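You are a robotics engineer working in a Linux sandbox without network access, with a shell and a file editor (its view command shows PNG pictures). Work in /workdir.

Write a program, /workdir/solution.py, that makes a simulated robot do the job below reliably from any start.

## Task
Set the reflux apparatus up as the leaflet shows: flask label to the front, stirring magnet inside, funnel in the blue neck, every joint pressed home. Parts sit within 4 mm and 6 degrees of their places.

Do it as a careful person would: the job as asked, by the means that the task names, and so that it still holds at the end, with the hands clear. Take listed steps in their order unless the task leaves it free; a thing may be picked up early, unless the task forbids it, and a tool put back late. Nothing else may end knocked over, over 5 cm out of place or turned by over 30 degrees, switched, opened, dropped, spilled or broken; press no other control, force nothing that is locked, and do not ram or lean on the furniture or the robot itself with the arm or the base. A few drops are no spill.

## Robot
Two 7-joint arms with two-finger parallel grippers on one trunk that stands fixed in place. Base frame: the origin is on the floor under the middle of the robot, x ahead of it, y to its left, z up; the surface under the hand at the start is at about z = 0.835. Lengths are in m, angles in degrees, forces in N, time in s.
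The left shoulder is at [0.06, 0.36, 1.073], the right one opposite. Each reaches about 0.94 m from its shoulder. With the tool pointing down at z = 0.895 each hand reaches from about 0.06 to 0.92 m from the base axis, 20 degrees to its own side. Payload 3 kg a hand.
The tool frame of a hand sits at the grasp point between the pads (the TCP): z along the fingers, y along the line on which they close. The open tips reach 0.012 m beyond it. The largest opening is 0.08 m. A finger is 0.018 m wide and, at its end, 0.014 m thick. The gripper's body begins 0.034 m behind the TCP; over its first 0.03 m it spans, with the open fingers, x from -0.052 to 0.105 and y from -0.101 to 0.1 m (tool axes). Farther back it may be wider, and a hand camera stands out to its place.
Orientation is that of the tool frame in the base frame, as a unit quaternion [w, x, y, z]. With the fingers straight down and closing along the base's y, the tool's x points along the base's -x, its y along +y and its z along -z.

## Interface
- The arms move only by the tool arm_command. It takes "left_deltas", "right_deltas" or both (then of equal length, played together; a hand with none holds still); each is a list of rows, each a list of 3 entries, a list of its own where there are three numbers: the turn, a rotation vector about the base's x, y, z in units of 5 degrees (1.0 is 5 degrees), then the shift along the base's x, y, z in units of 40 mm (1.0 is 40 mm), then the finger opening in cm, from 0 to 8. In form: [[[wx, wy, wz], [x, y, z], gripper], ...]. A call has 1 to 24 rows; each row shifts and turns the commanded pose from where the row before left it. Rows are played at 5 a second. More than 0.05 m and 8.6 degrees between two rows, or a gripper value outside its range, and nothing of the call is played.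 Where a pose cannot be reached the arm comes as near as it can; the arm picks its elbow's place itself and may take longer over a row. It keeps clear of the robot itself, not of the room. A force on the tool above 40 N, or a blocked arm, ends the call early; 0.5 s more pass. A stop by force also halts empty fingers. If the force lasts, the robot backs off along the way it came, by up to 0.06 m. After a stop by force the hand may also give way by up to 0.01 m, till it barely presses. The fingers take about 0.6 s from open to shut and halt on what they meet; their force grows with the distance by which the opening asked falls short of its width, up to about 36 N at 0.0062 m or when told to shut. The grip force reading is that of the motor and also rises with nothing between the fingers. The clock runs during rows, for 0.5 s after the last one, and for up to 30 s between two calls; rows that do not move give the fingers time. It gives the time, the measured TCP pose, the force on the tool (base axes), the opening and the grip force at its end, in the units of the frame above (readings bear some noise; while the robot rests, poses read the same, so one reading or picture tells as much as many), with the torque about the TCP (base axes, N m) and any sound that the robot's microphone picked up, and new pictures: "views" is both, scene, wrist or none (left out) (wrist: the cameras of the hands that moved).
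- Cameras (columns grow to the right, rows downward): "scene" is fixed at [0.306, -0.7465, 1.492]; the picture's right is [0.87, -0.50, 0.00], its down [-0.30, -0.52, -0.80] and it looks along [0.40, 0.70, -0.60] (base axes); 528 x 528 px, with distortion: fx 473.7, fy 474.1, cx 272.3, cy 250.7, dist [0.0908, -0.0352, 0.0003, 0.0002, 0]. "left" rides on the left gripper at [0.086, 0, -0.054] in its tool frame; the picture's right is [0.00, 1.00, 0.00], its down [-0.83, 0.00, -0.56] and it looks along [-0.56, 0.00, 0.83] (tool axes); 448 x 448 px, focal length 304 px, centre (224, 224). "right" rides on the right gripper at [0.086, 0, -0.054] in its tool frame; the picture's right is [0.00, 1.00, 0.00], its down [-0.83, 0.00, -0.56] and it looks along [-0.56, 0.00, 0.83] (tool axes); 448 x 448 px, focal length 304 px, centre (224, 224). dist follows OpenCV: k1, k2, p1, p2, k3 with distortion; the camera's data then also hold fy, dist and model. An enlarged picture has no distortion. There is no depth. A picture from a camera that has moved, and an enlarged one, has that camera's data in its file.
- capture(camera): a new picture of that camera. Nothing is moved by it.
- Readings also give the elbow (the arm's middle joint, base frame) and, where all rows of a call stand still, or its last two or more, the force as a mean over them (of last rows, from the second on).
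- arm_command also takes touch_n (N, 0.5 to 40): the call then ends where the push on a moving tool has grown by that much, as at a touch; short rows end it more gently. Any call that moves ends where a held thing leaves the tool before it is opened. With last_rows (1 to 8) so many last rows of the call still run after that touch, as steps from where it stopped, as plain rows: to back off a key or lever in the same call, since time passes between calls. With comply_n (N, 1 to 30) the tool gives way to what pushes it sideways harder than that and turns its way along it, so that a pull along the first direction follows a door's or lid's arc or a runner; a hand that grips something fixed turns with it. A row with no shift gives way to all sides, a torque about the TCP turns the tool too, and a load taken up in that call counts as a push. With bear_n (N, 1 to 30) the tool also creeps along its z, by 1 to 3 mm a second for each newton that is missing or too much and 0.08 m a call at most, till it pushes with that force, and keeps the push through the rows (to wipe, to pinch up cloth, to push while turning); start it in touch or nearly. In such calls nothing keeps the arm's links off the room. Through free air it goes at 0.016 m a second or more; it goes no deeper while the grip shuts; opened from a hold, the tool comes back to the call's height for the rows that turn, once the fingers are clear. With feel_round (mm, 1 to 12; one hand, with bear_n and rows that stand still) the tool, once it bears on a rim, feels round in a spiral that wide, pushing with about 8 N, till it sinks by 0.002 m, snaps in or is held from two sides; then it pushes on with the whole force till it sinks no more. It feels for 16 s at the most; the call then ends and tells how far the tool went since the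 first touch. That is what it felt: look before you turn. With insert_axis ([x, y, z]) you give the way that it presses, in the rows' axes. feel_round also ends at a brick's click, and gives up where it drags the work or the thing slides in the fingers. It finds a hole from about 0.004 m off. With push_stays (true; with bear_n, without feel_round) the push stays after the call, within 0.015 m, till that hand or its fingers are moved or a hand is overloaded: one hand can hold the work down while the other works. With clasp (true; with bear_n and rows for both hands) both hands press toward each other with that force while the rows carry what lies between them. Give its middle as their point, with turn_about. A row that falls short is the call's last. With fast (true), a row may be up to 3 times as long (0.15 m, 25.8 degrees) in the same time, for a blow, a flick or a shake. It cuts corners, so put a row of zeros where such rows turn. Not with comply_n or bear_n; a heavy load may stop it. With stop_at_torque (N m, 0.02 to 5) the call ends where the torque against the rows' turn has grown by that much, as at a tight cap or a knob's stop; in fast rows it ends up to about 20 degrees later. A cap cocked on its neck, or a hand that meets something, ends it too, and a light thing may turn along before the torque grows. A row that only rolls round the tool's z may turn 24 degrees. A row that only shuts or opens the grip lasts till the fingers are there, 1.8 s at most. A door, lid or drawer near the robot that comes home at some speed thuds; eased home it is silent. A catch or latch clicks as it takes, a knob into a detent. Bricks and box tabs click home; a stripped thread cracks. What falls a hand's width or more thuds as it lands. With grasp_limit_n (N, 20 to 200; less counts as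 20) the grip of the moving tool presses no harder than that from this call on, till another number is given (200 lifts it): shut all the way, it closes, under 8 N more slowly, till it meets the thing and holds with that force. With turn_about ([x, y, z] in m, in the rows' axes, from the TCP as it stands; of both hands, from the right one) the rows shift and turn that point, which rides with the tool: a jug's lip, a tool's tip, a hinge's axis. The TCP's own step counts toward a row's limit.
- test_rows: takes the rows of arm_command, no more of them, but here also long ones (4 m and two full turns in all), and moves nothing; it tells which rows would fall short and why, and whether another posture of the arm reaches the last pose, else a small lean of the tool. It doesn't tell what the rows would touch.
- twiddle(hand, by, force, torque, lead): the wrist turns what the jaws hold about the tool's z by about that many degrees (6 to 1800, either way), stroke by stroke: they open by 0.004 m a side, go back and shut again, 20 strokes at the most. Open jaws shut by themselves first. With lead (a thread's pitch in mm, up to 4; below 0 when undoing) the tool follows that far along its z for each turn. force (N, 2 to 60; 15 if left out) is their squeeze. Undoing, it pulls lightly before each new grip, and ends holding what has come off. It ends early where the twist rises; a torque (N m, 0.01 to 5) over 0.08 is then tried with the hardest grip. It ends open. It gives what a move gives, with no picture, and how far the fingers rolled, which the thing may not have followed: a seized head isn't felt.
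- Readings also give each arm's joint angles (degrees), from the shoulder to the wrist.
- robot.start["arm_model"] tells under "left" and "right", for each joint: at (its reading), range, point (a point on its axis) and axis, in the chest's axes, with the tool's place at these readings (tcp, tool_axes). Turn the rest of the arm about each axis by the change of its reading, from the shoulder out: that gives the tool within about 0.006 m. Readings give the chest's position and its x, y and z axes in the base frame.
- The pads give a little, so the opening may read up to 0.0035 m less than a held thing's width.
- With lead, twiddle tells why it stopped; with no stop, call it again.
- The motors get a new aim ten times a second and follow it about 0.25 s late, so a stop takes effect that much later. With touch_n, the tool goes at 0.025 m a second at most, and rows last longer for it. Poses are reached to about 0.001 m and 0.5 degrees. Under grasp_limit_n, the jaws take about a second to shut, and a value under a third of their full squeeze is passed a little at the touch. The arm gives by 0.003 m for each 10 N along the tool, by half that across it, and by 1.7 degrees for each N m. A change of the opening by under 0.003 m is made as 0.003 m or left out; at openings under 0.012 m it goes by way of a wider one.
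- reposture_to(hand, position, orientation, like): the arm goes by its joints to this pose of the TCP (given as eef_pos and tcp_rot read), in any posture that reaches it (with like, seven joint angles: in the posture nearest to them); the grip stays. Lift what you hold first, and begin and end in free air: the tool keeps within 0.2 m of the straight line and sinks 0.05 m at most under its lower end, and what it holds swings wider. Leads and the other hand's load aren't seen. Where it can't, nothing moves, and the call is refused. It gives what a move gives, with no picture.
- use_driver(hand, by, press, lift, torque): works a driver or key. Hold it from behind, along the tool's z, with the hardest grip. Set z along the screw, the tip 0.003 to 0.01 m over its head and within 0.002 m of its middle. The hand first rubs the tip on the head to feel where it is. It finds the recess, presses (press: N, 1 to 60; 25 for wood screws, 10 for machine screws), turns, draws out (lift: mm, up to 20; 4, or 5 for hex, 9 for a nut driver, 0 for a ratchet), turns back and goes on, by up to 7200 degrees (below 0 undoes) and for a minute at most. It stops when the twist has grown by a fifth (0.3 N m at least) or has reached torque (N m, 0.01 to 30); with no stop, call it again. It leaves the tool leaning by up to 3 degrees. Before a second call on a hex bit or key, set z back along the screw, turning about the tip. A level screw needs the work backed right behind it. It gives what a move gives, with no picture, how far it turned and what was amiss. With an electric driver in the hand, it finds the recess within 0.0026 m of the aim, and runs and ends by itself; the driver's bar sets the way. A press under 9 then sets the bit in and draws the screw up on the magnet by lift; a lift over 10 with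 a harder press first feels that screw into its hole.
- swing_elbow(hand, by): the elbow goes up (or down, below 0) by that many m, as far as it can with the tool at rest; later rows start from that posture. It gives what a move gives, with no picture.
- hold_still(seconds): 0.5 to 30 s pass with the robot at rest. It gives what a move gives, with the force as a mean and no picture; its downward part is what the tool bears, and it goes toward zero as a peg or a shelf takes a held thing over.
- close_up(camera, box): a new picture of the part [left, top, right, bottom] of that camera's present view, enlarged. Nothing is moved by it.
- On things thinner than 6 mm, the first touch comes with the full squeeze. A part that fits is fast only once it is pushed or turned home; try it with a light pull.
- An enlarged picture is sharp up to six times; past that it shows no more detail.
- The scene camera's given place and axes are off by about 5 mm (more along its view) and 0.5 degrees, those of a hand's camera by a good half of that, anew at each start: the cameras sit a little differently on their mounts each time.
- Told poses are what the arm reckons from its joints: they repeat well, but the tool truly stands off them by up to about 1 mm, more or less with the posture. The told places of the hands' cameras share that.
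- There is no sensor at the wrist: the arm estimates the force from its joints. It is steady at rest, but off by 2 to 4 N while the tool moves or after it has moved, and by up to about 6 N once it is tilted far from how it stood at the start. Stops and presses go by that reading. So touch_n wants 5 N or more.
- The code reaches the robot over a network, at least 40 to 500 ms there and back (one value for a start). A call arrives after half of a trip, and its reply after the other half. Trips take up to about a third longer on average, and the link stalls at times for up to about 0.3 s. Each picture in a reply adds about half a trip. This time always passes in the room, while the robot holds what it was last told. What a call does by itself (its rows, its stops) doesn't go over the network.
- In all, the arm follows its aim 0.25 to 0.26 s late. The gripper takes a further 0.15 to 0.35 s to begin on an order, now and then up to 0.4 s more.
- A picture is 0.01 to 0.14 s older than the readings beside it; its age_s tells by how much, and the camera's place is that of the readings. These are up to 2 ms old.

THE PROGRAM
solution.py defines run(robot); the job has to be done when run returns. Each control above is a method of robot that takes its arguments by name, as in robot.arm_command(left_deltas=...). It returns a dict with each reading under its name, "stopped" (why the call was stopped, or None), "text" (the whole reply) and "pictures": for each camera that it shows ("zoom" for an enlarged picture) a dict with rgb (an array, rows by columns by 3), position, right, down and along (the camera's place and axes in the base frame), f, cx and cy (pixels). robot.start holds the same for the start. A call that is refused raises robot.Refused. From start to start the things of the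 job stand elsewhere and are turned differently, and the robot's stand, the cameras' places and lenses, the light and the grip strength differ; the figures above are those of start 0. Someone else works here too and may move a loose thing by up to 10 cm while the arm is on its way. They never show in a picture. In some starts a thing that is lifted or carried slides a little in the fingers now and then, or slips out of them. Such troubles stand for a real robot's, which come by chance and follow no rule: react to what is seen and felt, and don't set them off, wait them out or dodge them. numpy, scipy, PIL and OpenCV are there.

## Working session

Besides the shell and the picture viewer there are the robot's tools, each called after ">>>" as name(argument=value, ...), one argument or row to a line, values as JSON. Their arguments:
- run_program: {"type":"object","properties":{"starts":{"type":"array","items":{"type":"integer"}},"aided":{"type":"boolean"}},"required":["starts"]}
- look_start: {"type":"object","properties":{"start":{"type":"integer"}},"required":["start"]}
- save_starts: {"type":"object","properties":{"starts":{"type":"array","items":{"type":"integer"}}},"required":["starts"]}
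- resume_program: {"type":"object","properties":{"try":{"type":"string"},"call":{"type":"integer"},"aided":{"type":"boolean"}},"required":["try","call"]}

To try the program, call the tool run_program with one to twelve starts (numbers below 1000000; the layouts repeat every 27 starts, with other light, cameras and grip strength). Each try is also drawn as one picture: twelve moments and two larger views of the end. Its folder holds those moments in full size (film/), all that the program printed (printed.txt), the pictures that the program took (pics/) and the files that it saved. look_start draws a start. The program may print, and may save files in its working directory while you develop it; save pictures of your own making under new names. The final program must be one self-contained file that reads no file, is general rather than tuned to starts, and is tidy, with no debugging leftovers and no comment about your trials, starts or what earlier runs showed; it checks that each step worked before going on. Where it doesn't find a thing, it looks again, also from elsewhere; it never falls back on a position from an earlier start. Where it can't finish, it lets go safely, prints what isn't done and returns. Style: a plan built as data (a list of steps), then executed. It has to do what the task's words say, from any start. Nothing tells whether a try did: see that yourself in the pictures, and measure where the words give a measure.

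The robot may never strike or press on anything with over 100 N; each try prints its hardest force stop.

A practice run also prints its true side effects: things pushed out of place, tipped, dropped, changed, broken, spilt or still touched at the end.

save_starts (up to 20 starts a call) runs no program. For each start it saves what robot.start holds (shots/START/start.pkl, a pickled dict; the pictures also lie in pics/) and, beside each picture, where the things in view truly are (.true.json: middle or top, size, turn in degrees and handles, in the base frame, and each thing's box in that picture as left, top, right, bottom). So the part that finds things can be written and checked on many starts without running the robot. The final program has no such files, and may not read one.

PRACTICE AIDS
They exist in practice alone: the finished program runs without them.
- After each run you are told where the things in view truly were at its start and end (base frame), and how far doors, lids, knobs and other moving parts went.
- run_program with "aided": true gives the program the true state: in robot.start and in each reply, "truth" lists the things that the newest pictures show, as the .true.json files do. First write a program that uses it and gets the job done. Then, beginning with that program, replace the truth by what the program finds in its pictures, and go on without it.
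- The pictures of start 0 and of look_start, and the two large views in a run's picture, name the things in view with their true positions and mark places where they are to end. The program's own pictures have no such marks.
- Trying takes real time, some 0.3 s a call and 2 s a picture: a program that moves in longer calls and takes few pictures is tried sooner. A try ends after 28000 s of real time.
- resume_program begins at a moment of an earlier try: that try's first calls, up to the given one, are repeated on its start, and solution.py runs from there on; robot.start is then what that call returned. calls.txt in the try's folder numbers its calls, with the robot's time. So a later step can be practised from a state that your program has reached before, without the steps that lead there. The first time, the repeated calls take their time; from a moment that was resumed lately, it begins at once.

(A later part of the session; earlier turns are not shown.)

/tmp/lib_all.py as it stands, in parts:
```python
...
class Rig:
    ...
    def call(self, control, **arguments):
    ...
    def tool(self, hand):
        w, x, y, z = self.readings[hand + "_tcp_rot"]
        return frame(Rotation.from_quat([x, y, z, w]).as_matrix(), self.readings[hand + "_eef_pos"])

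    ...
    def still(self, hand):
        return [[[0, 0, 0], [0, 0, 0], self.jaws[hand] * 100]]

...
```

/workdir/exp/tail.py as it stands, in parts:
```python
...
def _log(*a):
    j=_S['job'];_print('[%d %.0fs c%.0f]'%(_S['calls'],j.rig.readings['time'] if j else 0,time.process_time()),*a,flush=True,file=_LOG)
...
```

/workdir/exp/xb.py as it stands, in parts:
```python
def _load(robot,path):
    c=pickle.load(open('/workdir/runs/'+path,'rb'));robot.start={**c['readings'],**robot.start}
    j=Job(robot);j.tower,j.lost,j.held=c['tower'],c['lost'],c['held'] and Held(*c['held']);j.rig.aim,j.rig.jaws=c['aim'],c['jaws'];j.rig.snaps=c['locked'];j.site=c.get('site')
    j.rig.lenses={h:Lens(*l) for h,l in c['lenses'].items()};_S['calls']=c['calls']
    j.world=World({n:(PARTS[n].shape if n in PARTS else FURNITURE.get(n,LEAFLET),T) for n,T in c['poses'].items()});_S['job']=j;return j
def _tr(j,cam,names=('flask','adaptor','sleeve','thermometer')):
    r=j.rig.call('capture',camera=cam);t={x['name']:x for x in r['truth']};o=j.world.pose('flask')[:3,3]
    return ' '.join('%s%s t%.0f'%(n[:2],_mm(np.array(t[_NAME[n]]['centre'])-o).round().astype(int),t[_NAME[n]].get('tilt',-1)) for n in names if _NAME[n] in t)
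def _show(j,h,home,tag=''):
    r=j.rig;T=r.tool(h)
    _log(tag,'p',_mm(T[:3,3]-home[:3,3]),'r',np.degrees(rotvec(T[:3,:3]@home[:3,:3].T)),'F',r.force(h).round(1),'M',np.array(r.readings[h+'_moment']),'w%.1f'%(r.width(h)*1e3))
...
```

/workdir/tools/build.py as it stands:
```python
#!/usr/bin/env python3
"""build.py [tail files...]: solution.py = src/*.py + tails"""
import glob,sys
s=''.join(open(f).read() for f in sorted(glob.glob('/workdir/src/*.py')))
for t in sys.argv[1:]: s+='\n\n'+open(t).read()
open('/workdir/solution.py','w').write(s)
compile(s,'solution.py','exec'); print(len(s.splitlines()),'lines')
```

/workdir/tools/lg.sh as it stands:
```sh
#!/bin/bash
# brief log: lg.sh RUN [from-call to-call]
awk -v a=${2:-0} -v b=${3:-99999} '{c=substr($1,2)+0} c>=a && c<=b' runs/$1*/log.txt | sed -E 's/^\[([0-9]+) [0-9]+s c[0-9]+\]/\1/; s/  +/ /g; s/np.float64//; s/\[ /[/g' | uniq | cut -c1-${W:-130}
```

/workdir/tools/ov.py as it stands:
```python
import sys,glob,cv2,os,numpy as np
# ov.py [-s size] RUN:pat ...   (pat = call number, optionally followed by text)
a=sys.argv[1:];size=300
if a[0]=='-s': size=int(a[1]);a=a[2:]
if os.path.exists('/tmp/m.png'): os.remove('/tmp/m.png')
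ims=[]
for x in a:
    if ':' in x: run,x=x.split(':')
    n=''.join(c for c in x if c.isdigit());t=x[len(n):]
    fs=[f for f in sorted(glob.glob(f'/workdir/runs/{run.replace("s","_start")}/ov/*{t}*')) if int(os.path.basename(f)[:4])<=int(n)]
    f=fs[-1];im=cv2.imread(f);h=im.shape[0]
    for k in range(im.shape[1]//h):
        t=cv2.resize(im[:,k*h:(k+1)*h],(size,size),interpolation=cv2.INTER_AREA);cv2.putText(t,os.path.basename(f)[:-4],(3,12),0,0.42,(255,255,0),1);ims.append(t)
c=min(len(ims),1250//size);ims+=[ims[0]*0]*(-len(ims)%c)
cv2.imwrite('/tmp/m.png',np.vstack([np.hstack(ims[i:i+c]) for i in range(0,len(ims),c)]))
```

```bash
cd /workdir && W=140 tools/lg.sh 027_start2 200 500 | grep -vE 'search|gw' | uniq -f1
```

```text
204 HEARD snap
205 pressed snaps 1 pops 0 tip-seat [0.4 0. 0.3] 0.5d
208 STEP dial thermometer into the block's well
208 take thermometer right tilt90 cost0.53 key(False, 34, 0) open26
222 refit thermometer q0.80 4.6mm 2.6d err[-3 -1 3]
225 refit thermometer q0.77 1.0mm 1.8d err[-2 -1 4]
227 refit thermometer q0.81 3.1mm 0.1d err[0 -1 4]
228 !! Trouble the fingers missed the thermometer
254 take thermometer left tilt88 cost0.82 key(False, 34, 0) open26
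261 refit thermometer q0.84 1.7mm 0.7d err[0 0 3]
263 refit thermometer q0.87 0.5mm 0.6d err[0 -1 3]
265 refit thermometer q0.85 0.5mm 1.5d err[0 -1 2]
268 held thermometer q0.62 tip [-3.4 -5. -1.9] 2.3d w5.1 err[-2 -4 0]
268 put_down thermometer [762. 50.8 847. ]
278 refit thermometer q0.80 1.1mm 23.5d err[0 1 4]
278 take dial left tilt15 cost1.58 key(True, 247, 0) open47
286 refit dial q0.90 2.9mm 0.1d err[0 1 0]
289 refit dial q0.88 0.1mm 0.1d err[0 1 0]
291 refit dial q0.83 1.3mm 0.7d err[0 0 1]
294 held dial q0.85 tip [0.2 -0.4 -1.2] 4.3d w2.7 err[0 1 2]
294 put_down dial [615.5 187.8 854.5]
305 refit dial q0.88 4.1mm 0.9d err[0 0 1]
305 take dial right tilt32 cost0.20 key(False, 24, 0) open52
317 refit dial q0.78 0.5mm 0.4d err[0 -1 0]
319 refit dial q0.73 0.7mm 0.5d err[0 -1 0]
321 refit dial q0.72 0.2mm 0.5d err[0 -1 0]
324 held dial q0.75 tip [-0.4 0.2 -0.9] 0.9d w30.4 err[1 0 0]
348 host block q0.90 [0.91 0.84 0.98 0.97] [-0.3 0.7 -0.4] 0.1d
349 held dial q0.67 tip [-0.4 0.6 0.7] 0.7d w30.4 err[0 0 0]
350 lined right tilt60 cost0.01 keyNone open52
353 sunk tip-seat [-0.2 0.3 35.4] 0.4d w30.4
355 inserted tip-seat [-0.4 0.2 1. ] 0.4d
358 STEP stirring magnet into the flask
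358 take magnet right tilt0 cost1.04 key(False, 17, 0) open30
372 refit magnet q0.87 1.6mm 4.4d err[0 0 0]
373 !! Replan the plan no longer fits
373 take sleeve right tilt15 cost0.71 key(False, 48, 0) open40
377 refit sleeve q0.62 2.7mm 1.1d err[0 0 1]
377 refit sleeve q0.43 2.7mm 1.2d err[0 0 1]
380 refit sleeve q0.62 0.3mm 0.1d err[0 0 1]
380 refit sleeve q0.43 0.3mm 0.1d err[0 0 1]
381 STOP arm_command stopped in row 2 (ri on the tool changed by as much as was asked; the comma {'right': [1.8, -0.8, -0.8]}
382 !! Trouble something is in the way at the sleeve
397 take sleeve right tilt15 cost0.46 key(False, 52, 0) open40
405 refit sleeve q0.66 1.8mm 0.3d err[-1 0 1]
405 refit sleeve q0.46 1.8mm 0.3d err[-1 0 1]
407 refit sleeve q0.66 0.3mm 0.6d err[-1 0 1]
407 refit sleeve q0.51 0.4mm 1.5d err[-1 0 1]
409 refit sleeve q0.62 1.2mm 0.9d err[-2 1 0]
409 refit sleeve q0.41 1.2mm 0.8d err[-2 1 0]
411 put_down sleeve [705.5 -249.2 835.2]
424 refit sleeve q0.69 1.1mm 0.3d err[1 0 1]
424 refit sleeve q0.49 1.1mm 0.2d err[1 0 1]
424 nudge drying tube right 2.00 9 69.7mm 15.0d
433 refit drying tube q0.65 2.1mm 1.5d err[0 0 0]
441 refit drying tube q0.65 1.8mm 1.2d err[0 1 0]
441 take drying tube left tilt16 cost0.71 key(False, 29, 0) open44
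454 refit drying tube q0.66 1.1mm 1.1d err[0 0 0]
456 refit drying tube q0.65 0.0mm 0.1d err[0 0 0]
458 refit drying tube q0.63 0.4mm 0.2d err[1 0 0]
461 held drying tube q0.55 tip [-0.2 -0.1 0.2] 0.3d w22.6 err[0 0 0]
461 put_down drying tube [691. 230.8 847.2]
474 refit drying tube q0.67 3.1mm 0.1d err[0 0 0]
474 take condenser right tilt45 cost0.32 key(False, 153, (90.0)) open40
485 refit condenser q0.41 3.3mm 1.2d err[-11 -14 0] yaw+127
485 refit condenser q0.28 2.1mm 0.5d err[-12 -12 0] yaw+126
485 refit condenser q0.42 3.1mm 2.9d err[-11 -14 0] yaw+123
485 refit condenser q0.27 2.1mm 2.5d err[-11 -13 0] yaw+128
485 refit condenser q0.43 0.2mm 0.5d err[-12 -12 0] yaw+109
485 refit condenser q0.41 0.1mm 0.9d err[-11 -13 0] yaw+114
485 refit condenser q0.42 0.1mm 0.7d err[-11 -14 0] yaw+120
485 refit condenser q0.41 0.1mm 0.9d err[-10 -15 0] yaw+132
485 refit condenser q0.42 0.0mm 0.2d err[-10 -16 0] yaw+139
485 refit condenser q0.42 0.1mm 0.5d err[-9 -17 0] yaw+144
488 refit condenser q0.40 0.3mm 0.4d err[-11 -15 0] yaw+126
488 refit condenser q0.27 0.3mm 0.5d err[-11 -15 0] yaw+126
488 refit condenser q0.41 0.5mm 0.8d err[-10 -15 0] yaw+126
488 refit condenser q0.28 0.5mm 2.8d err[-10 -15 0] yaw+124
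488 refit condenser q0.42 0.3mm 2.0d err[-11 -12 0] yaw+106
488 refit condenser q0.41 0.2mm 1.4d err[-11 -13 0] yaw+113
488 refit condenser q0.42 0.1mm 0.6d err[-11 -14 0] yaw+120
488 refit condenser q0.41 0.1mm 0.6d err[-10 -16 0] yaw+133
488 refit condenser q0.41 0.2mm 1.1d err[-10 -16 0] yaw+140
488 refit condenser q0.41 0.1mm 0.7d err[-9 -17 0] yaw+144
490 refit condenser q0.37 1.1mm 0.5d err[-11 -14 1] yaw+126
490 refit condenser q0.27 0.8mm 0.6d err[-10 -15 1] yaw+126
490 refit condenser q0.39 0.9mm 0.7d err[-11 -14 1] yaw+126
490 refit condenser q0.27 2.2mm 7.4d err[-10 -16 1] yaw+134
490 refit condenser q0.37 0.1mm 0.5d err[-12 -11 1] yaw+109
490 refit condenser q0.37 0.0mm 0.1d err[-11 -12 1] yaw+114
490 refit condenser q0.38 0.1mm 0.5d err[-11 -13 1] yaw+120
490 refit condenser q0.36 0.1mm 0.4d err[-10 -15 1] yaw+132
490 refit condenser q0.37 0.1mm 0.2d err[-10 -15 1] yaw+138
490 refit condenser q0.37 0.0mm 0.3d err[-9 -16 1] yaw+145
493 held condenser q0.38 tip [-0.6 0.1 0.9] 30.1d w19.5 err[-11 -8 0] yaw+96
493 put_down condenser [759. -9.2 850.1]
493 !! Trouble there is no room to put the condenser down
493 put_down condenser False
493 !! Trouble there is no room to put the condenser down
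493 put_down condenser False
493 !! Trouble there is no room to put the condenser down
493 put_down condenser False
493 !! Trouble there is no room to put the condenser down
493 put_down condenser False
493 !! Trouble there is no room to put the condenser down
493 put_down condenser False
493 !! Trouble there is no room to put the condenser down
493 put_down condenser False
493 !! Trouble there is no room to put the condenser down
493 !! Not done, because there is no room to put the condenser down: stirring magnet into the flask; adaptor into the red neck; sleeve onto 
493 put_down condenser False
493 !! Trouble there is no room to put the condenser down
494 STOP arm_command stopped in row 10 (re on the tool changed by as much as was asked; the comm {'right': [1.4, 1.6, -2.4]}
500 END real 757s
```

```bash
cd /workdir && ls runs/027_start11/*.pkl | tr '\n' ' ' | sed 's#runs/027_start11/##g'; cat > exp/x.py <<'EOF'
@_main
def run(robot):
    j=_load(robot,'027_start11/sub_529.pkl');rig=j.rig;h='right';rig.aim[h]=rig.tool(h)
    home=rig.tool(h);_show(j,h,home,'start')
    r=rig.call('arm_command',right_deltas=rig.still(h)*3,bear_n=7,feel_round=3,insert_axis=[0,0,-1]);_log(r['text'][:900]);_show(j,h,home,'felt')
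    _log({k:v for k,v in r.items() if k not in('text','pictures','truth')}.keys())
    rig.call('arm_command',right_deltas=rig.still(h)*3);_show(j,h,home,'still')
    _log(_tr(j,'left'))
EOF
python3 tools/build.py exp/tail.py exp/xb.py exp/x.py
```

```text
ck_0.pkl ck_1160.pkl ck_1361.pkl ck_148.pkl ck_1571.pkl ck_207.pkl ck_2724.pkl ck_290.pkl ck_371.pkl ck_439.pkl ck_572.pkl ck_759.pkl ck_79.pkl ck_828.pkl ck_926.pkl search_235.pkl search_39.pkl search_54.pkl search_79.pkl sub_100.pkl sub_113.pkl sub_1160.pkl sub_1179.pkl sub_134.pkl sub_1361.pkl sub_1376.pkl sub_148.pkl sub_160.pkl sub_207.pkl sub_235.pkl sub_256.pkl sub_290.pkl sub_309.pkl sub_371.pkl sub_393.pkl sub_439.pkl sub_463.pkl sub_529.pkl sub_572.pkl sub_591.pkl sub_759.pkl sub_773.pkl sub_79.pkl sub_828.pkl sub_845.pkl sub_856.pkl sub_868.pkl sub_881.pkl sub_926.pkl sub_946.pkl sub_960.pkl sub_984.pkl 2840 lines
```

>>> resume_program(
  try="runs/027_start11",
  call=514,
  aided=true,
)

```text
start 11: the program ran to its end; ended at 846 s after 3 calls; force stops 0; side effects: rfx sleeve is still touched; picture: runs/033_start11/film.png
truly, at the start (base frame, m): heating block middle [0.644, -0.056, 0.864], turned -175.0 degrees; stirring magnet middle [0.625, -0.39, 0.868], turned -90.0 degrees; dial thermometer middle [0.586, 0.139, 0.852], turned -137.0 degrees; three-neck flask middle [0.722, 0.175, 0.902], turned -62.0 degrees; thermometer adaptor middle [0.699, 0.055, 0.845], turned 61.0 degrees; rubber sleeve middle [0.62, -0.309, 0.872], turned -77.0 degrees; stem thermometer middle [0.776, 0.301, 0.925], turned -90.0 degrees; dropping funnel middle [0.733, -0.21, 0.917], turned -90.0 degrees; funnel stopper middle [0.677, -0.226, 0.847], turned 105.0 degrees; coil condenser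 middle [0.823, 0.0, 0.848], turned 36.0 degrees; drying tube middle [0.824, -0.36, 0.847], turned 134.0 degrees; vented bung middle [0.827, -0.311, 0.845], turned 1.0 degrees; bench balance tare key middle [0.703, 0.521, 0.939], slid to -0.0 (shut 0.0, open 0.002); bench balance middle [0.83, 0.605, 0.918], turned -90.0 degrees
truly, at the end (base frame, m): heating block middle [0.636, -0.03, 0.864], turned -90.0 degrees; stirring magnet middle [0.639, -0.041, 0.851], turned -175.0 degrees; dial thermometer middle [0.58, -0.082, 0.886], turned 14.0 degrees; three-neck flask middle [0.638, -0.03, 0.911], turned -90.0 degrees; thermometer adaptor middle [0.638, -0.068, 0.968], turned -130.0 degrees; rubber sleeve middle [0.638, -0.068, 0.994], turned -58.0 degrees; stem thermometer middle [0.776, 0.301, 0.925], turned -90.0 degrees; dropping funnel middle [0.733, -0.21, 0.917], turned -90.0 degrees; funnel stopper middle [0.677, -0.226, 0.847], turned 105.0 degrees; coil condenser middle [0.823, 0.0, 0.848], turned 36.0 degrees; drying tube middle [0.824, -0.36, 0.847], turned 134.0 degrees; vented bung middle [0.827, -0.311, 0.845], turned 1.0 degrees; spares drawer middle [0.741, -0.104, 0.68], slid to 0.0 (shut 0.0, open 0.35); leaflet middle [1.027, -0.226, 0.968], turned -91.0 degrees
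truly, parts that move: bench balance tare key slides from 0 (shut) to 2 (open) mm: -0 at the start, -0 to -0 on the way, -0 at the end; weighing drawer slides from 0 (shut) to 350 (open) mm: 0 at the start, 0 to 0 on the way, 0 at the end; spares drawer slides from 0 (shut) to 350 (open) mm: 0 at the start, 0 to 0 on the way, 0 at the end
```

```bash
cd /workdir && cat runs/033_start11/log.txt; python3 tools/ov.py 027s2:485 027s2:493
```

```text
[529 840s c2] start p [0. 0. 0.] r [0. 0. 0.] F [ 0.9 -0.1  1.8] M [ 0.04  0.15 -0.01] w19.2
[530 844s c2]   STOP arm_command stopped in row 3 (nd bears again, or is held from two sides {'right': [0.1, -0.2, 2.8]}
[530 844s c2] time: 844.2
left_eef_pos: [0.4987, -0.0316, 1.0559]
left_tcp_rot: [0.092, 0.705, -0.095, 0.697]
left_ft_force: [0.3, 1.6, 0.9]
left_mean force: [0.27, 1.66, 0.92]
left_moment: [0.37, -0.11, -0.45]
left_grip_width: 0.0796
left_finger_force: 0.2
left_joint angles: [-25.2, 3.9, 75.9, 140.9, -138.4, 61.2, -27.5]
left_elbow: [0.1319, 0.305, 1.387]
right_eef_pos: [0.6383, -0.0691, 1.0042]
right_tcp_rot: [0.014, -0.274, 0.962, 0.004]
right_ft_force: [0.1, -0.2, 2.8]
right_mean force: [0.54, -0.11, 6.63]
right_moment: [0.0, -0.09, 0.01]
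right_grip_width: 0.0192
right_finger_force: 35.2
right_joint angles: [18.9, 20.0, 8.7, 102.2, -3.4, 56.4, -3.0]
right_elbow: [0.2311, -0.289, 1.3419]
right joints allow a turn about the tool's z of: [130.0, -230.0]
the right tool went since the first touch: [-0.0013, -0.0018, -0.0062]
chest position: [-0.0, 0.0, 1.0731]
chest axes: [[1.0, 0.0, 0.0001], [0.0, 1.0
[530 844s c2] felt p [-1.6 -1.9 -6.3] r [ 0.05 -0.58  0.11] F [ 0.1 -0.2  2.8] M [ 0.   -0.09  0.01] w19.2
[530 844s c2] dict_keys(['stopped', 'time', 'left_eef_pos', 'left_tcp_rot', 'left_ft_force', 'left_mean force', 'left_moment', 'left_grip_width', 'left_finger_force', 'left_joint angles', 'left_elbow', 'right_eef_pos', 'right_tcp_rot', 'right_ft_force', 'right_mean force', 'right_moment', 'right_grip_width', 'right_finger_force', 'right_joint angles', 'right_elbow', "right joints allow a turn about the tool's z of", 'the right tool went since the first touch', 'chest position', 'chest axes', 'stopped in row 3 (right hand)'])
[531 846s c2] still p [-1.5 -1.8 -6.3] r [ 0.05 -0.58  0.11] F [0.4 0.  2.3] M [ 0.   -0.1   0.01] w19.2
[532 846s c2] fl[ 0  0 68] t0 ad[  0 -38 125] t0 sl[  0 -38 151] t3 th[138 331  82] t1
```

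View /tmp/m.png

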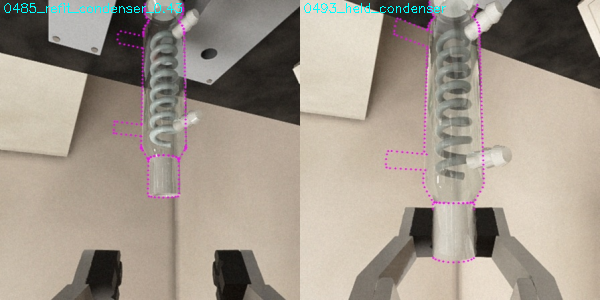

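```bash
cd /workdir && cat src/d_find.py
```

```text
# ---------------------------------------------------------------- finding things

# Each hue's direction (degrees) in the plane of log(r/g) and log(g/b), its tolerance, and how vivid it is at least.
HUES = {RED: (5, 16, 0.45), ORANGE: (47, 16, 0.2), YELLOW: (85, 14, 0.27), GREEN: (148, 25, 0.45), BLUE: (238, 28, 0.35)}
LIGHT = GLASS


def ramp(values, low, high):
    return np.clip((values - low) / (high - low), 0, 1)


def smooth_level(grey, mask):
    """The smooth brightness of a face, fitted past what lies on it."""
    v, u = np.nonzero(mask)
    x, y = (u - u.mean()) / 100, (v - v.mean()) / 100
    terms = np.stack([x ** i * y ** j for i in range(4) for j in range(4 - i)], 1)
    values, level = grey[mask], np.full(len(u), np.median(grey[mask]))
    for width in (25, 12, 6):
        weight = 1 / (1 + ((values - level) / width) ** 4)
        normal = (terms.T * weight) @ terms + np.diag([0.0] + [1e-3 * len(u)] * 9)
        level = terms @ np.linalg.solve(normal, terms.T @ (weight * values))
    return level


class Tints:
    """For each pixel of a view, how much it speaks for (+1) or against (-1) each material; 0 where it cannot tell."""

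    def __init__(self, view, known):
        self.view, n = view, view.size
        rgb = cv2.GaussianBlur(view.rgb.astype(np.float32), (0, 0), 0.7)
        grey = rgb.mean(2)
        plain = (np.ptp(rgb, axis=2) < 0.4 * grey) & (grey > 70) & (rgb.max(2) < 250)
        if plain.sum() > 500:
            rgb /= np.median(rgb[plain] / grey[plain, None], 0)
        red, green, blue = np.moveaxis(np.log(rgb + 12), 2, 0)
        hue, vivid = np.degrees(np.arctan2(green - blue, red - green)), np.hypot(green - blue, red - green)
        self.rays = view.rays(np.stack(np.meshgrid(*[np.arange(1, n, 2.0)] * 2), -1))
        self.depth = np.full(self.rays.shape[:2], 9.0)
        ground = cv2.resize(self.trace_room(known), (n, n), interpolation=cv2.INTER_NEAREST)
        floor = cv2.morphologyEx(cv2.blur(grey, (3, 3)), cv2.MORPH_OPEN, np.ones((n // 10,) * 2))
        excess = grey - cv2.blur(np.minimum(floor, 75), (15, 15))
        light, white = ramp(excess, 22, 52), ramp(excess, 40, 100)
        tells = (ground > 0) & (cv2.erode(ground, np.ones((5, 5))) == cv2.dilate(ground, np.ones((5, 5))))
        for face in np.unique(ground[tells & (ground > 1)]):
            on = tells & (ground == face)
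            level = smooth_level(grey, on)
            white[on] = np.where(level > 240, 0.5, 0.15 + 0.85 * ramp(grey[on] - level, 5, 20))
            light[on] = np.maximum(white[on], 0.25 + 0.25 * ramp(level - grey[on], 8, 20))
        self.maps = np.zeros((n, n, STEEL + 1), np.float16)
        hued = np.zeros((n, n), np.float32)
        for material, (angle, tolerance, least) in HUES.items():
            like = ramp(abs(wrap(hue - angle)), 1.4 * tolerance, tolerance) * ramp(vivid, 0.7 * least, 1.1 * least)
            like *= ramp(rgb.max(2), 45, 60)
            self.maps[..., material] = np.maximum(2 * like - 1, light * 0.5 - 1) * (ground > 0)
            hued = np.maximum(hued, like)
        self.maps[..., WHITE] = ((2 * white - 1) * (1 - hued) - 0.3 * hued) * tells
        self.maps[..., LIGHT] = ((2 * light - 1) * (1 - hued) - 0.3 * hued) * tells
        self.maps[..., STEEL] = cv2.dilate(self.maps[..., LIGHT].astype(np.float32), np.ones((3, 3)))
        self.maps[..., NOTHING] = (1 - 2 * np.maximum(light, hued)) * tells
        for shape, T in view.screens:
            self.explain(shape, T)

    def cast(self, shape, T):
        """The distance to a placed shape along the ray of every second pixel."""
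        corners = apply(T, list(itertools.product(*np.transpose(shape.bounds))))
        pixels, depth = self.view.project(corners)
        low, high = np.zeros(2, int), np.array(self.depth.shape)
        if depth.min() > 0.02:
            low, high = (np.clip(edge, 0, high).astype(int) for edge in (pixels.min(0) / 2, pixels.max(0) / 2 + 1))
        window, reach = np.s_[low[1]:high[1], low[0]:high[0]], np.full(self.depth.shape, 9.0)
        rays = self.rays[window]
        if rays.size:
            eye = apply(inverse(T), self.view.eye)
            reach[window] = shape.cast(eye, rays.reshape(-1, 3) @ T[:3, :3])[0].reshape(rays.shape[:2])
        return reach

    def trace_room(self, known):
        """Number the ground behind each pixel: 1 for the counter, from 2 on for the racks' faces, else 0."""
        grounds = np.full(self.depth.shape, not known, np.uint8)
        for name, (shape, T) in known.items():
            if name in PARTS:
                continue
            reach = self.cast(shape, T)
            nearer = reach < self.depth
            self.depth[nearer] = reach[nearer]
            at = apply(inverse(T), self.view.eye + self.rays[nearer] * reach[nearer, None]) / MM
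            ground = (name == "counter") * (at[:, 2] > -0.5)
            if name == "racks":
                ground = np.zeros(len(at), int)
                for k, (middle, half, height) in enumerate(RACKS):
                    gap = np.c_[abs(at[:, :2] - middle) - half, at[:, 2] - height]
                    on = (gap < 1).all(1)
                    screw = (gap[:, :2] > -11).all(1) & (gap[:, 2] > -0.5)
                    ground[on] = np.where(screw, 0, 2 + 3 * k + gap.argmax(1))[on]
                for x, y, radius, _ in RACK_HOLES:
                    ground[np.hypot(at[:, 0] - x, at[:, 1] - y) < radius + 1] = 1
            grounds[nearer] = ground
        return grounds

    def explain(self, shape, T, own=()):
        """Take the pixels that a thing covers out of the search, but for hues that are not its own."""
        reach = self.cast(shape, T)
        self.depth = np.minimum(self.depth, reach)
        covered = cv2.resize((reach < 9).astype(np.uint8), self.maps.shape[:2], interpolation=cv2.INTER_NEAREST)
        covered = cv2.dilate(covered, np.ones((4, 4))) > 0
        self.maps[covered] *= (self.maps[covered] > 0) & [m in HUES and m not in own for m in range(STEEL + 1)]

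    def at(self, points, materials):
        pixels, depth = self.view.project(points)
        inside = (depth > 0.03) & (pixels > 0).all(-1) & (pixels < self.view.size).all(-1)
        u, v = np.moveaxis(np.where(inside[..., None], pixels, 0).astype(int), -1, 0)
        reach = np.linalg.norm(points - self.view.eye, axis=-1)
        return self.maps[v, u, materials].astype(np.float32) * (inside & (reach < self.depth[v // 2, u // 2] + 6 * MM))


@functools.cache
def spine(shape):
    """A few points well inside a shape, and their materials."""
    rows = []
    for cone in shape.cones:
        count = int(round(cone[6] / (6 * MM)))
        rows += [[*(cone[:3] + cone[3:6] * cone[6] * (k + 0.5) / count), cone[9]] for k in range(count)]
    rows = np.array(rows + [[*T[:3, 3], material] for T, _, material in shape.boxes[:1]])
    rows = rows[np.unique(np.linspace(0, len(rows) - 1, 8).astype(int))]
    return rows[:, :3], rows[:, 3].astype(int)


@functools.cache
def probes(shape, count=160):
    """Pairs of points just outside and just inside a shape, with their normals and the materials within."""
    rng, skin = np.random.default_rng(0), shape.skin(0.002)
    points = skin[rng.integers(len(skin), size=4000)] + 4 * MM * unit(rng.standard_normal((4000, 3)))
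    points = points[shape.distance(points) > 1.5 * MM]
    normals = unit(np.stack([shape.distance(points + d) - shape.distance(points - d) for d in np.eye(3) * MM], 1))
    surface = points - normals * shape.distance(points)[:, None]
    features, chosen = np.c_[surface / shape.extent, 0.4 * normals], [0]
    gaps = np.full(len(points), np.inf)
    for _ in range(count - 1):
        gaps = np.minimum(gaps, np.linalg.norm(features - features[chosen[-1]], axis=1))
        chosen.append(gaps.argmax())
    surface, normals = surface[chosen], normals[chosen]
    inner = surface - 2 * MM * normals
    materials = np.array([shape.cast(p + 3 * MM * n, -n[None])[1][0] for p, n in zip(inner, normals)])
    kept = materials != NOTHING
    return (surface + 2.5 * MM * normals)[kept], inner[kept], normals[kept], materials[kept]


class Search:
    """The search for things in a set of views, in a world of things that are known already."""

    def __init__(self, views, world):
        self.views, self.world = views, world
        self.tints = [Tints(view, world.things) for view in views]
        self.rng = np.random.default_rng(1)
        for name in world.things:
            if name in PARTS:
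                self.explain(name)

    def explain(self, name):
        shape, T = self.world.things[name]
        own = {*shape.cones[:, 9], *(box[2] for box in shape.boxes), *([BLUE] if name == "block" else [])}
        for tints in self.tints:
            tints.explain(shape, T, own)

    def near(self, point, border=-30):
        """The views that have this point in them, the nearest first."""
        return sorted((t for t in self.tints if t.view.sees(np.array([point]), border=border, screened=False)[0]),
                      key=lambda t: np.linalg.norm(t.view.eye - point))

    def anchors(self, material, count, region):
        """The places at which the most views show this material; region is None or a point to keep near."""
        points, heights = [np.zeros((0, 3))], np.arange(4, 180, 4) * MM
        for tints in self.tints:
            inner = cv2.distanceTransform((tints.maps[..., material] > 0.4).astype(np.uint8), cv2.DIST_L2, 3)
            v, u = np.nonzero((inner > 1.5) & (inner >= cv2.dilate(inner, np.ones((5, 5)))))
            pick = self.rng.permutation(len(u))[:150]
            rays = tints.view.rays(np.c_[u[pick], v[pick]] + 0.5)
            rays = rays[rays[:, 2] < -0.2]
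            line = tints.view.eye + rays[:, None] * ((TABLE + heights - tints.view.eye[2]) / rays[:, 2:])[..., None]
            best = self.agreement(line, material).argmax(1) if len(rays) else []
            points.append(line[np.arange(len(rays)), best])
        points = np.vstack(points)
        if region is not None:
            points = points[np.linalg.norm((points - region)[:, :2], axis=1) < 0.2]
        score, chosen = self.agreement(points, material), []
        while len(chosen) < count and len(score) and score.max() > 0.25:
            chosen.append(points[score.argmax()])
            score[np.linalg.norm(points - chosen[-1], axis=1) < (12 if material in HUES else 20) * MM] = -1
        return chosen

    def agreement(self, points, material):
        around = np.vstack([np.zeros(3), np.eye(3), -np.eye(3)]) * 3 * MM
        values = np.array([t.at(points[..., None, :] + around[:1 if points.ndim > 2 else 7], material).mean(-1)
                           for t in self.tints])
        return values.sum(0) / ((values != 0).sum(0) + 1.5)

    def score(self, shape, poses):
        """How well the colours in and beside the outline agree with each pose, from -1 to 1."""
        outer, inner, normals, materials = probes(shape)
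        outer, inner, normals = apply(poses, outer), apply(poses, inner), normals @ np.swapaxes(poses[:, :3, :3], 1, 2)
        worth = np.where(np.isin(materials, list(HUES)), 2.0, 1.0)
        sums = np.zeros((2, 2, len(poses)))
        for tints in self.near(inner.mean((0, 1)))[:7]:
            facing = dot(normals, unit(tints.view.eye - inner.mean(1))[:, None])
            for k, (points, kinds, weight) in enumerate(((inner, materials, ramp(facing, -0.3, 0) * (1.1 - facing) * worth),
                                                         (outer, np.zeros_like(materials), ramp(abs(facing), 0.4, 0.1)))):
                n, m = np.nonzero(weight > 0)
                values, weight = tints.at(points[n, m], kinds[m]), (weight / weight.sum(1, keepdims=True))[n, m]
                sums[k] += [np.bincount(n, weight * x, len(poses)) for x in (values, values != 0)]
        sunk = np.maximum(TABLE - inner[..., 2].min(1), 0)
        return [0.6, 0.4] @ (sums[:, 0] / (sums[:, 1] + 0.8)) - sunk / (20 * MM)

    def climb(self, part, T):
        """Random search round a pose."""
        shape = part.shape
        for shift in (5 * MM, 3 * MM, 1.5 * MM):
            spins = self.rng.standard_normal((160, 3)) * min(0.35, 1.5 * shift / shape.extent)
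            R = Rotation.from_rotvec(spins).as_matrix() @ T[:3, :3]
            if part.period == 360 and shape.extent < 0.095:
                R[::2] = R[::2] @ turn(EZ, self.rng.uniform(0, 360, 80))
            pivot = shape.middle * EZ
            poses = frame(R, apply(T, pivot) + self.rng.standard_normal((160, 3)) * shift * 0.7 - R @ pivot)
            poses[0] = T
            score = self.score(shape, poses)
            T = poses[score.argmax()]
        return T, score.max()

    def shortlist(self, shape, poses, place):
        """The numbers of the poses in which the views of a place show most of a shape's core."""
        core, materials = spine(shape)
        centres = apply(poses, core)
        kept = np.flatnonzero(centres[..., 2].min(1) > TABLE)
        rough = sum(t.at(centres[kept], materials).mean(1) for t in self.near(place))
        return kept[np.argsort(-rough)[:300]] if len(kept) and np.ndim(rough) else []

    def shifts(self, name, T):
        """The best rough pose, with its score, of a part that has been moved along the counter from a pose."""
        shape = PARTS[name].shape
        places = grid(-0.13, 0.13, -0.13, 0.13, 0.003 + shape.extent / 30)
        drops = {0, round(TABLE - apply(T, shape.skin(0.005))[:, 2].min(), 2)}
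        poses = np.vstack([frame(p=np.c_[places, np.full(len(places), drop)]) @ T for drop in drops])
        poses = poses[self.shortlist(shape, poses, apply(T, shape.middle))]
        score = self.score(shape, poses) if len(poses) else []
        return [(poses[score.argmax()], score.max() + 0.04)] if len(poses) else []

    def guesses(self, name, last=None):
        """Rough poses of a part with their scores, the best first; last: the pose near which to search."""
        part = PARTS[name]
        found, region = ([], None) if last is None else (self.shifts(name, last), apply(last, part.shape.middle))
        k = np.arange(int(250 + 6000 * part.shape.extent * (name != "flask"))) + 0.5
        z = 1 - 2 * k / len(k)
        ways = np.c_[np.sqrt(1 - z * z) * np.cos(2.4 * k), np.sqrt(1 - z * z) * np.sin(2.4 * k), z]
        resting = np.array([*(turn(EZ, np.arange(0, 360, 6)) @ turn(EY, part.lying[0]) @ EZ), EZ, -EZ])
        turns = np.array([axes_from(way, EZ) for way in [*ways, *resting]])
        bonus = np.r_[np.zeros(len(ways)), np.full(len(resting), 0.04)]
        if part.period == 360:
            rolls = turn(EZ, np.arange(0, 360, 22.5 if name == "flask" else 90))
            turns, bonus = (turns[:, None] @ rolls).reshape(-1, 3, 3), np.repeat(bonus, len(rolls))
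            turns, bonus = np.vstack([turns, turn(EZ, np.arange(0, 360, 15))]), np.r_[bonus, np.full(24, 0.04)]
        for material, points in part.anchors:
            bonuses = np.repeat(bonus, len(points))
            for anchor in self.anchors(material, 6 if material in HUES else 24, region):
                poses = frame(turns[:, None], anchor - points @ np.swapaxes(turns, 1, 2)).reshape(-1, 4, 4)
                kept = self.shortlist(part.shape, poses, anchor)
                if len(kept):
                    score = self.score(part.shape, poses[kept]) + bonuses[kept]
                    for group in (bonuses[kept] > 0, bonuses[kept] == 0):
                        if group.any():
                            found.append((poses[kept][group][score[group].argmax()], score[group].max()))
        found = distinct(part, found, 6 * MM)[:8]
        return distinct(part, [self.climb(part, T) for T, _ in found], 5 * MM)

    def part(self, name, last=None):
        """The best fit of a part, with its merit."""
        part, best = PARTS[name], (Fit(np.eye(4)), 0.0)
        guesses = self.guesses(name, last)
        for T, score in guesses[:5]:
            if score < guesses[0][1] - 0.25:
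                break
            views = [t.view for t in self.near(apply(T, part.shape.middle), 10)[:7]]
            for start in variants(name, T):
                fit = fit_part(name, start, views, self.world, 3 * MM)
                if (rest := at_rest(name, fit.pose, self.world)) is not None:
                    level = fit_resting(name, rest, views, self.world, 1.5 * MM)
                    fit = level if level.quality > fit.quality - (0.2 if name == "magnet" else 0.04) else fit
                merit = 0.5 * (fit.quality + self.score(part.shape, fit.pose[None])[0]) - self.world.misfit(name, fit.pose)
                if merit > best[1]:
                    best = fit, merit
        return best

    def upright(self, shape, points, materials, places, yaws):
        """The place and the yaw on the counter at which points of an upright thing meet their materials best."""
        def score(poses):
            values = np.array([t.at(apply(poses, points), materials) for t in self.tints])
            return (values.sum(0) / ((values != 0).sum(0) + 1)).mean(1)
        poses = frame(p=np.c_[places, np.full(len(places), TABLE)])
        poses = poses[np.argsort(-score(poses @ frame(turn(EZ, np.median(yaws)))))[:8]]
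        poses = (poses[:, None] @ frame(turn(EZ, yaws))).reshape(-1, 4, 4)
        T = poses[score(poses).argmax()]
        views = [t.view for t in self.tints]
        others = list(self.world.things.values())
        fit = fit_pose(shape, T, views, [6 * MM, 6 * MM, 0.3 * MM], [0.02, 0.02, np.ptp(yaws[:2]) / 2 + 0.05],
                       others, step=shape.extent / 25)
        return fit_pose(shape, fit.pose, views, [2 * MM, 2 * MM, 0.3 * MM], [0.02, 0.02, np.ptp(yaws[:2]) / 4 + 0.05],
                        others, step=shape.extent / 25)

    def racks(self):
        points = [(x + a * i + 7 * i * out, y + b * j, height) for (x, y), (a, b), height in RACKS
                  for i in (-1, 1) for j in np.linspace(-0.6, 0.6, 3) for out in (-1, 1)]
        points += [(x + a * i, y + b * j + 7 * j * out, height) for (x, y), (a, b), height in RACKS
                   for i in (-0.5, 0.5) for j in (-1, 1) for out in (-1, 1)]
        return self.upright(FURNITURE["racks"], np.array(points) * MM, np.tile([LIGHT, NOTHING], len(points) // 2),
                            grid(0.5, 0.78, -0.6, -0.1, 0.008), np.zeros(2))

    def leaflet(self):
        corners, room = LEAFLET.marks[:, :3], self.world.things["racks"][1][:3, 3]
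        across, up = unit(corners[1] - corners[0]), unit(corners[3] - corners[0])
        points = [corners[0] + across * d + up * 0.012 * out for d in np.linspace(0.03, 0.39, 6) for out in (1, -1)]
        points += [corner + up * d + across * 0.012 * out * side for corner, side in zip(corners, (1, -1))
                   for d in (0.015, 0.035, 0.06) for out in (1, -1)]
        return self.upright(LEAFLET, np.array(points), np.tile([LIGHT, NOTHING], len(points) // 2),
                            room[:2] + grid(0.25, 0.48, -0.05, 0.4, 0.008), np.arange(-12, 13, 3.0))

    def block(self):
        spokes = turn(EZ, np.arange(0, 360, 30)) @ EX
        well = np.array([57.9, 52.2, 37]) + np.vstack([np.zeros(3), spokes[::2] * 7])
        points = np.vstack([spokes * 62 + (0, 0, 35.5), spokes * 76 + (0, 0, 35.5), well]) * MM
        room = self.world.things["racks"][1][:3, 3]
        fit = self.upright(PARTS["block"].shape, points, np.repeat([LIGHT, NOTHING, LIGHT], [12, 12, 7]),
                           room[:2] + grid(-0.08, 0.46, -0.2, 0.72, 0.007), np.arange(0, 360, 5.0))
        return fit, fit.quality


def grid(x0, x1, y0, y1, step):
    return np.stack(np.meshgrid(np.arange(x0, x1, step), np.arange(y0, y1, step)), -1).reshape(-1, 2)


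def alike(part, A, B, within):
    """Whether two poses put both ends of a part's axis in the same places."""
    ends = np.array(part.shape.bounds) * EZ
    return np.linalg.norm(apply(A, ends) - apply(B, ends), axis=1).max() < within


def distinct(part, scored, within):
    """Scored poses, the best first, without those that are like a better one."""
    kept = []
    for T, score in sorted(scored, key=lambda pair: -pair[1]):
        if not any(alike(part, T, other, within) for other, _ in kept):
            kept.append((T, score))
    return kept


def variants(name, T):
    """A pose, and those that look much like it from afar."""
    part = PARTS[name]
    middle = part.shape.middle * EZ
    if name in ("adaptor", "sleeve", "condenser"):
        return [T, T @ frame(turn(EX, 180), 2 * middle)]
    return [T]


def at_rest(name, T, world):
    """The pose near this one in which the part lies or stands level on what is under it, if there is one."""
    part = PARTS[name]
    tilt, middle = angle_between(T[:3, 2], EZ), apply(T, part.shape.middle * EZ)
    level = min((0, *part.lying, 180), key=lambda t: abs(t - tilt))
    if abs(level - tilt) > (45 if name == "magnet" else np.degrees(2.5 * MM / part.shape.extent)):
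        return None
    T = turned_about(T, turn(np.cross(EZ, T[:3, 2] + 1e-9), level - tilt), middle)
    foot = apply(T, part.shape.skin(0.005))[:, 2].min() - world.pose("racks")[2, 3]
    drop = min((foot - height * MM for height in (0, *(rack[2] for rack in RACKS))), key=abs)
    return shifted(T, -drop * EZ) if abs(drop) < 3 * MM else None


def roll_error(name, tilt):
    """How far (degrees) to search a part's turn about its own axis, where its axis is known to this tilt."""
    return {0: 0.01, 45: 12, 60: 12, 360: tilt * (1 if name in ("flask", "block") else 2.5)}[PARTS[name].period]


def screens_for(name, world):
    return [thing for other, thing in world.things.items() if other not in (name, "counter", "shelf")]


def fit_part(name, T, views, world, shift, tilt=None):
    """Fit a part near a pose, free in all directions."""
    shape = PARTS[name].shape
    tilt = tilt or min(1.3 * np.degrees(shift / shape.extent), 14)
    return fit_pose(shape, T, views, shift, [tilt, tilt, roll_error(name, tilt)], screens_for(name, world),
                    T[:3, :3], shape.middle * EZ)


def fit_resting(name, T, views, world, shift):
    """Fit a part that keeps its height and its tilt."""
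    shape, axes = PARTS[name].shape, axes_from(T[:3, 2], EZ)
    tilt, upward = min(1.3 * np.degrees(shift / shape.extent), 12), axes[2] ** 2
    tilts = 0.2 * min(tilt, 4) + upward * tilt
    tilts[2] = roll_error(name, tilt)
    return fit_pose(shape, T, views, 0.5 * MM + (1 - upward) * shift, tilts, screens_for(name, world),
                    axes, shape.middle * EZ)


def fit_upright(name, T, views, others, shift):
    """Fit a part of the tower, which stays upright."""
    part = PARTS[name]
    yaw = 0.01 if name not in ("block", "flask") else 0.5 * shift / MM
    return fit_pose(part.shape, T, views, [shift, shift, 0.3 * shift], [0.01, 0.01, yaw], others, pivot=np.zeros(3))


def refit(name, T, views, world, shift):
    """Fit a part near a pose; if it lies level there, it is taken to stay so."""
    if name == "block":
        return fit_upright(name, T, views, screens_for(name, world), shift)
    rest = at_rest(name, T, world)
    return fit_part(name, T, views, world, shift) if rest is None else fit_resting(name, rest, views, world, shift)
```

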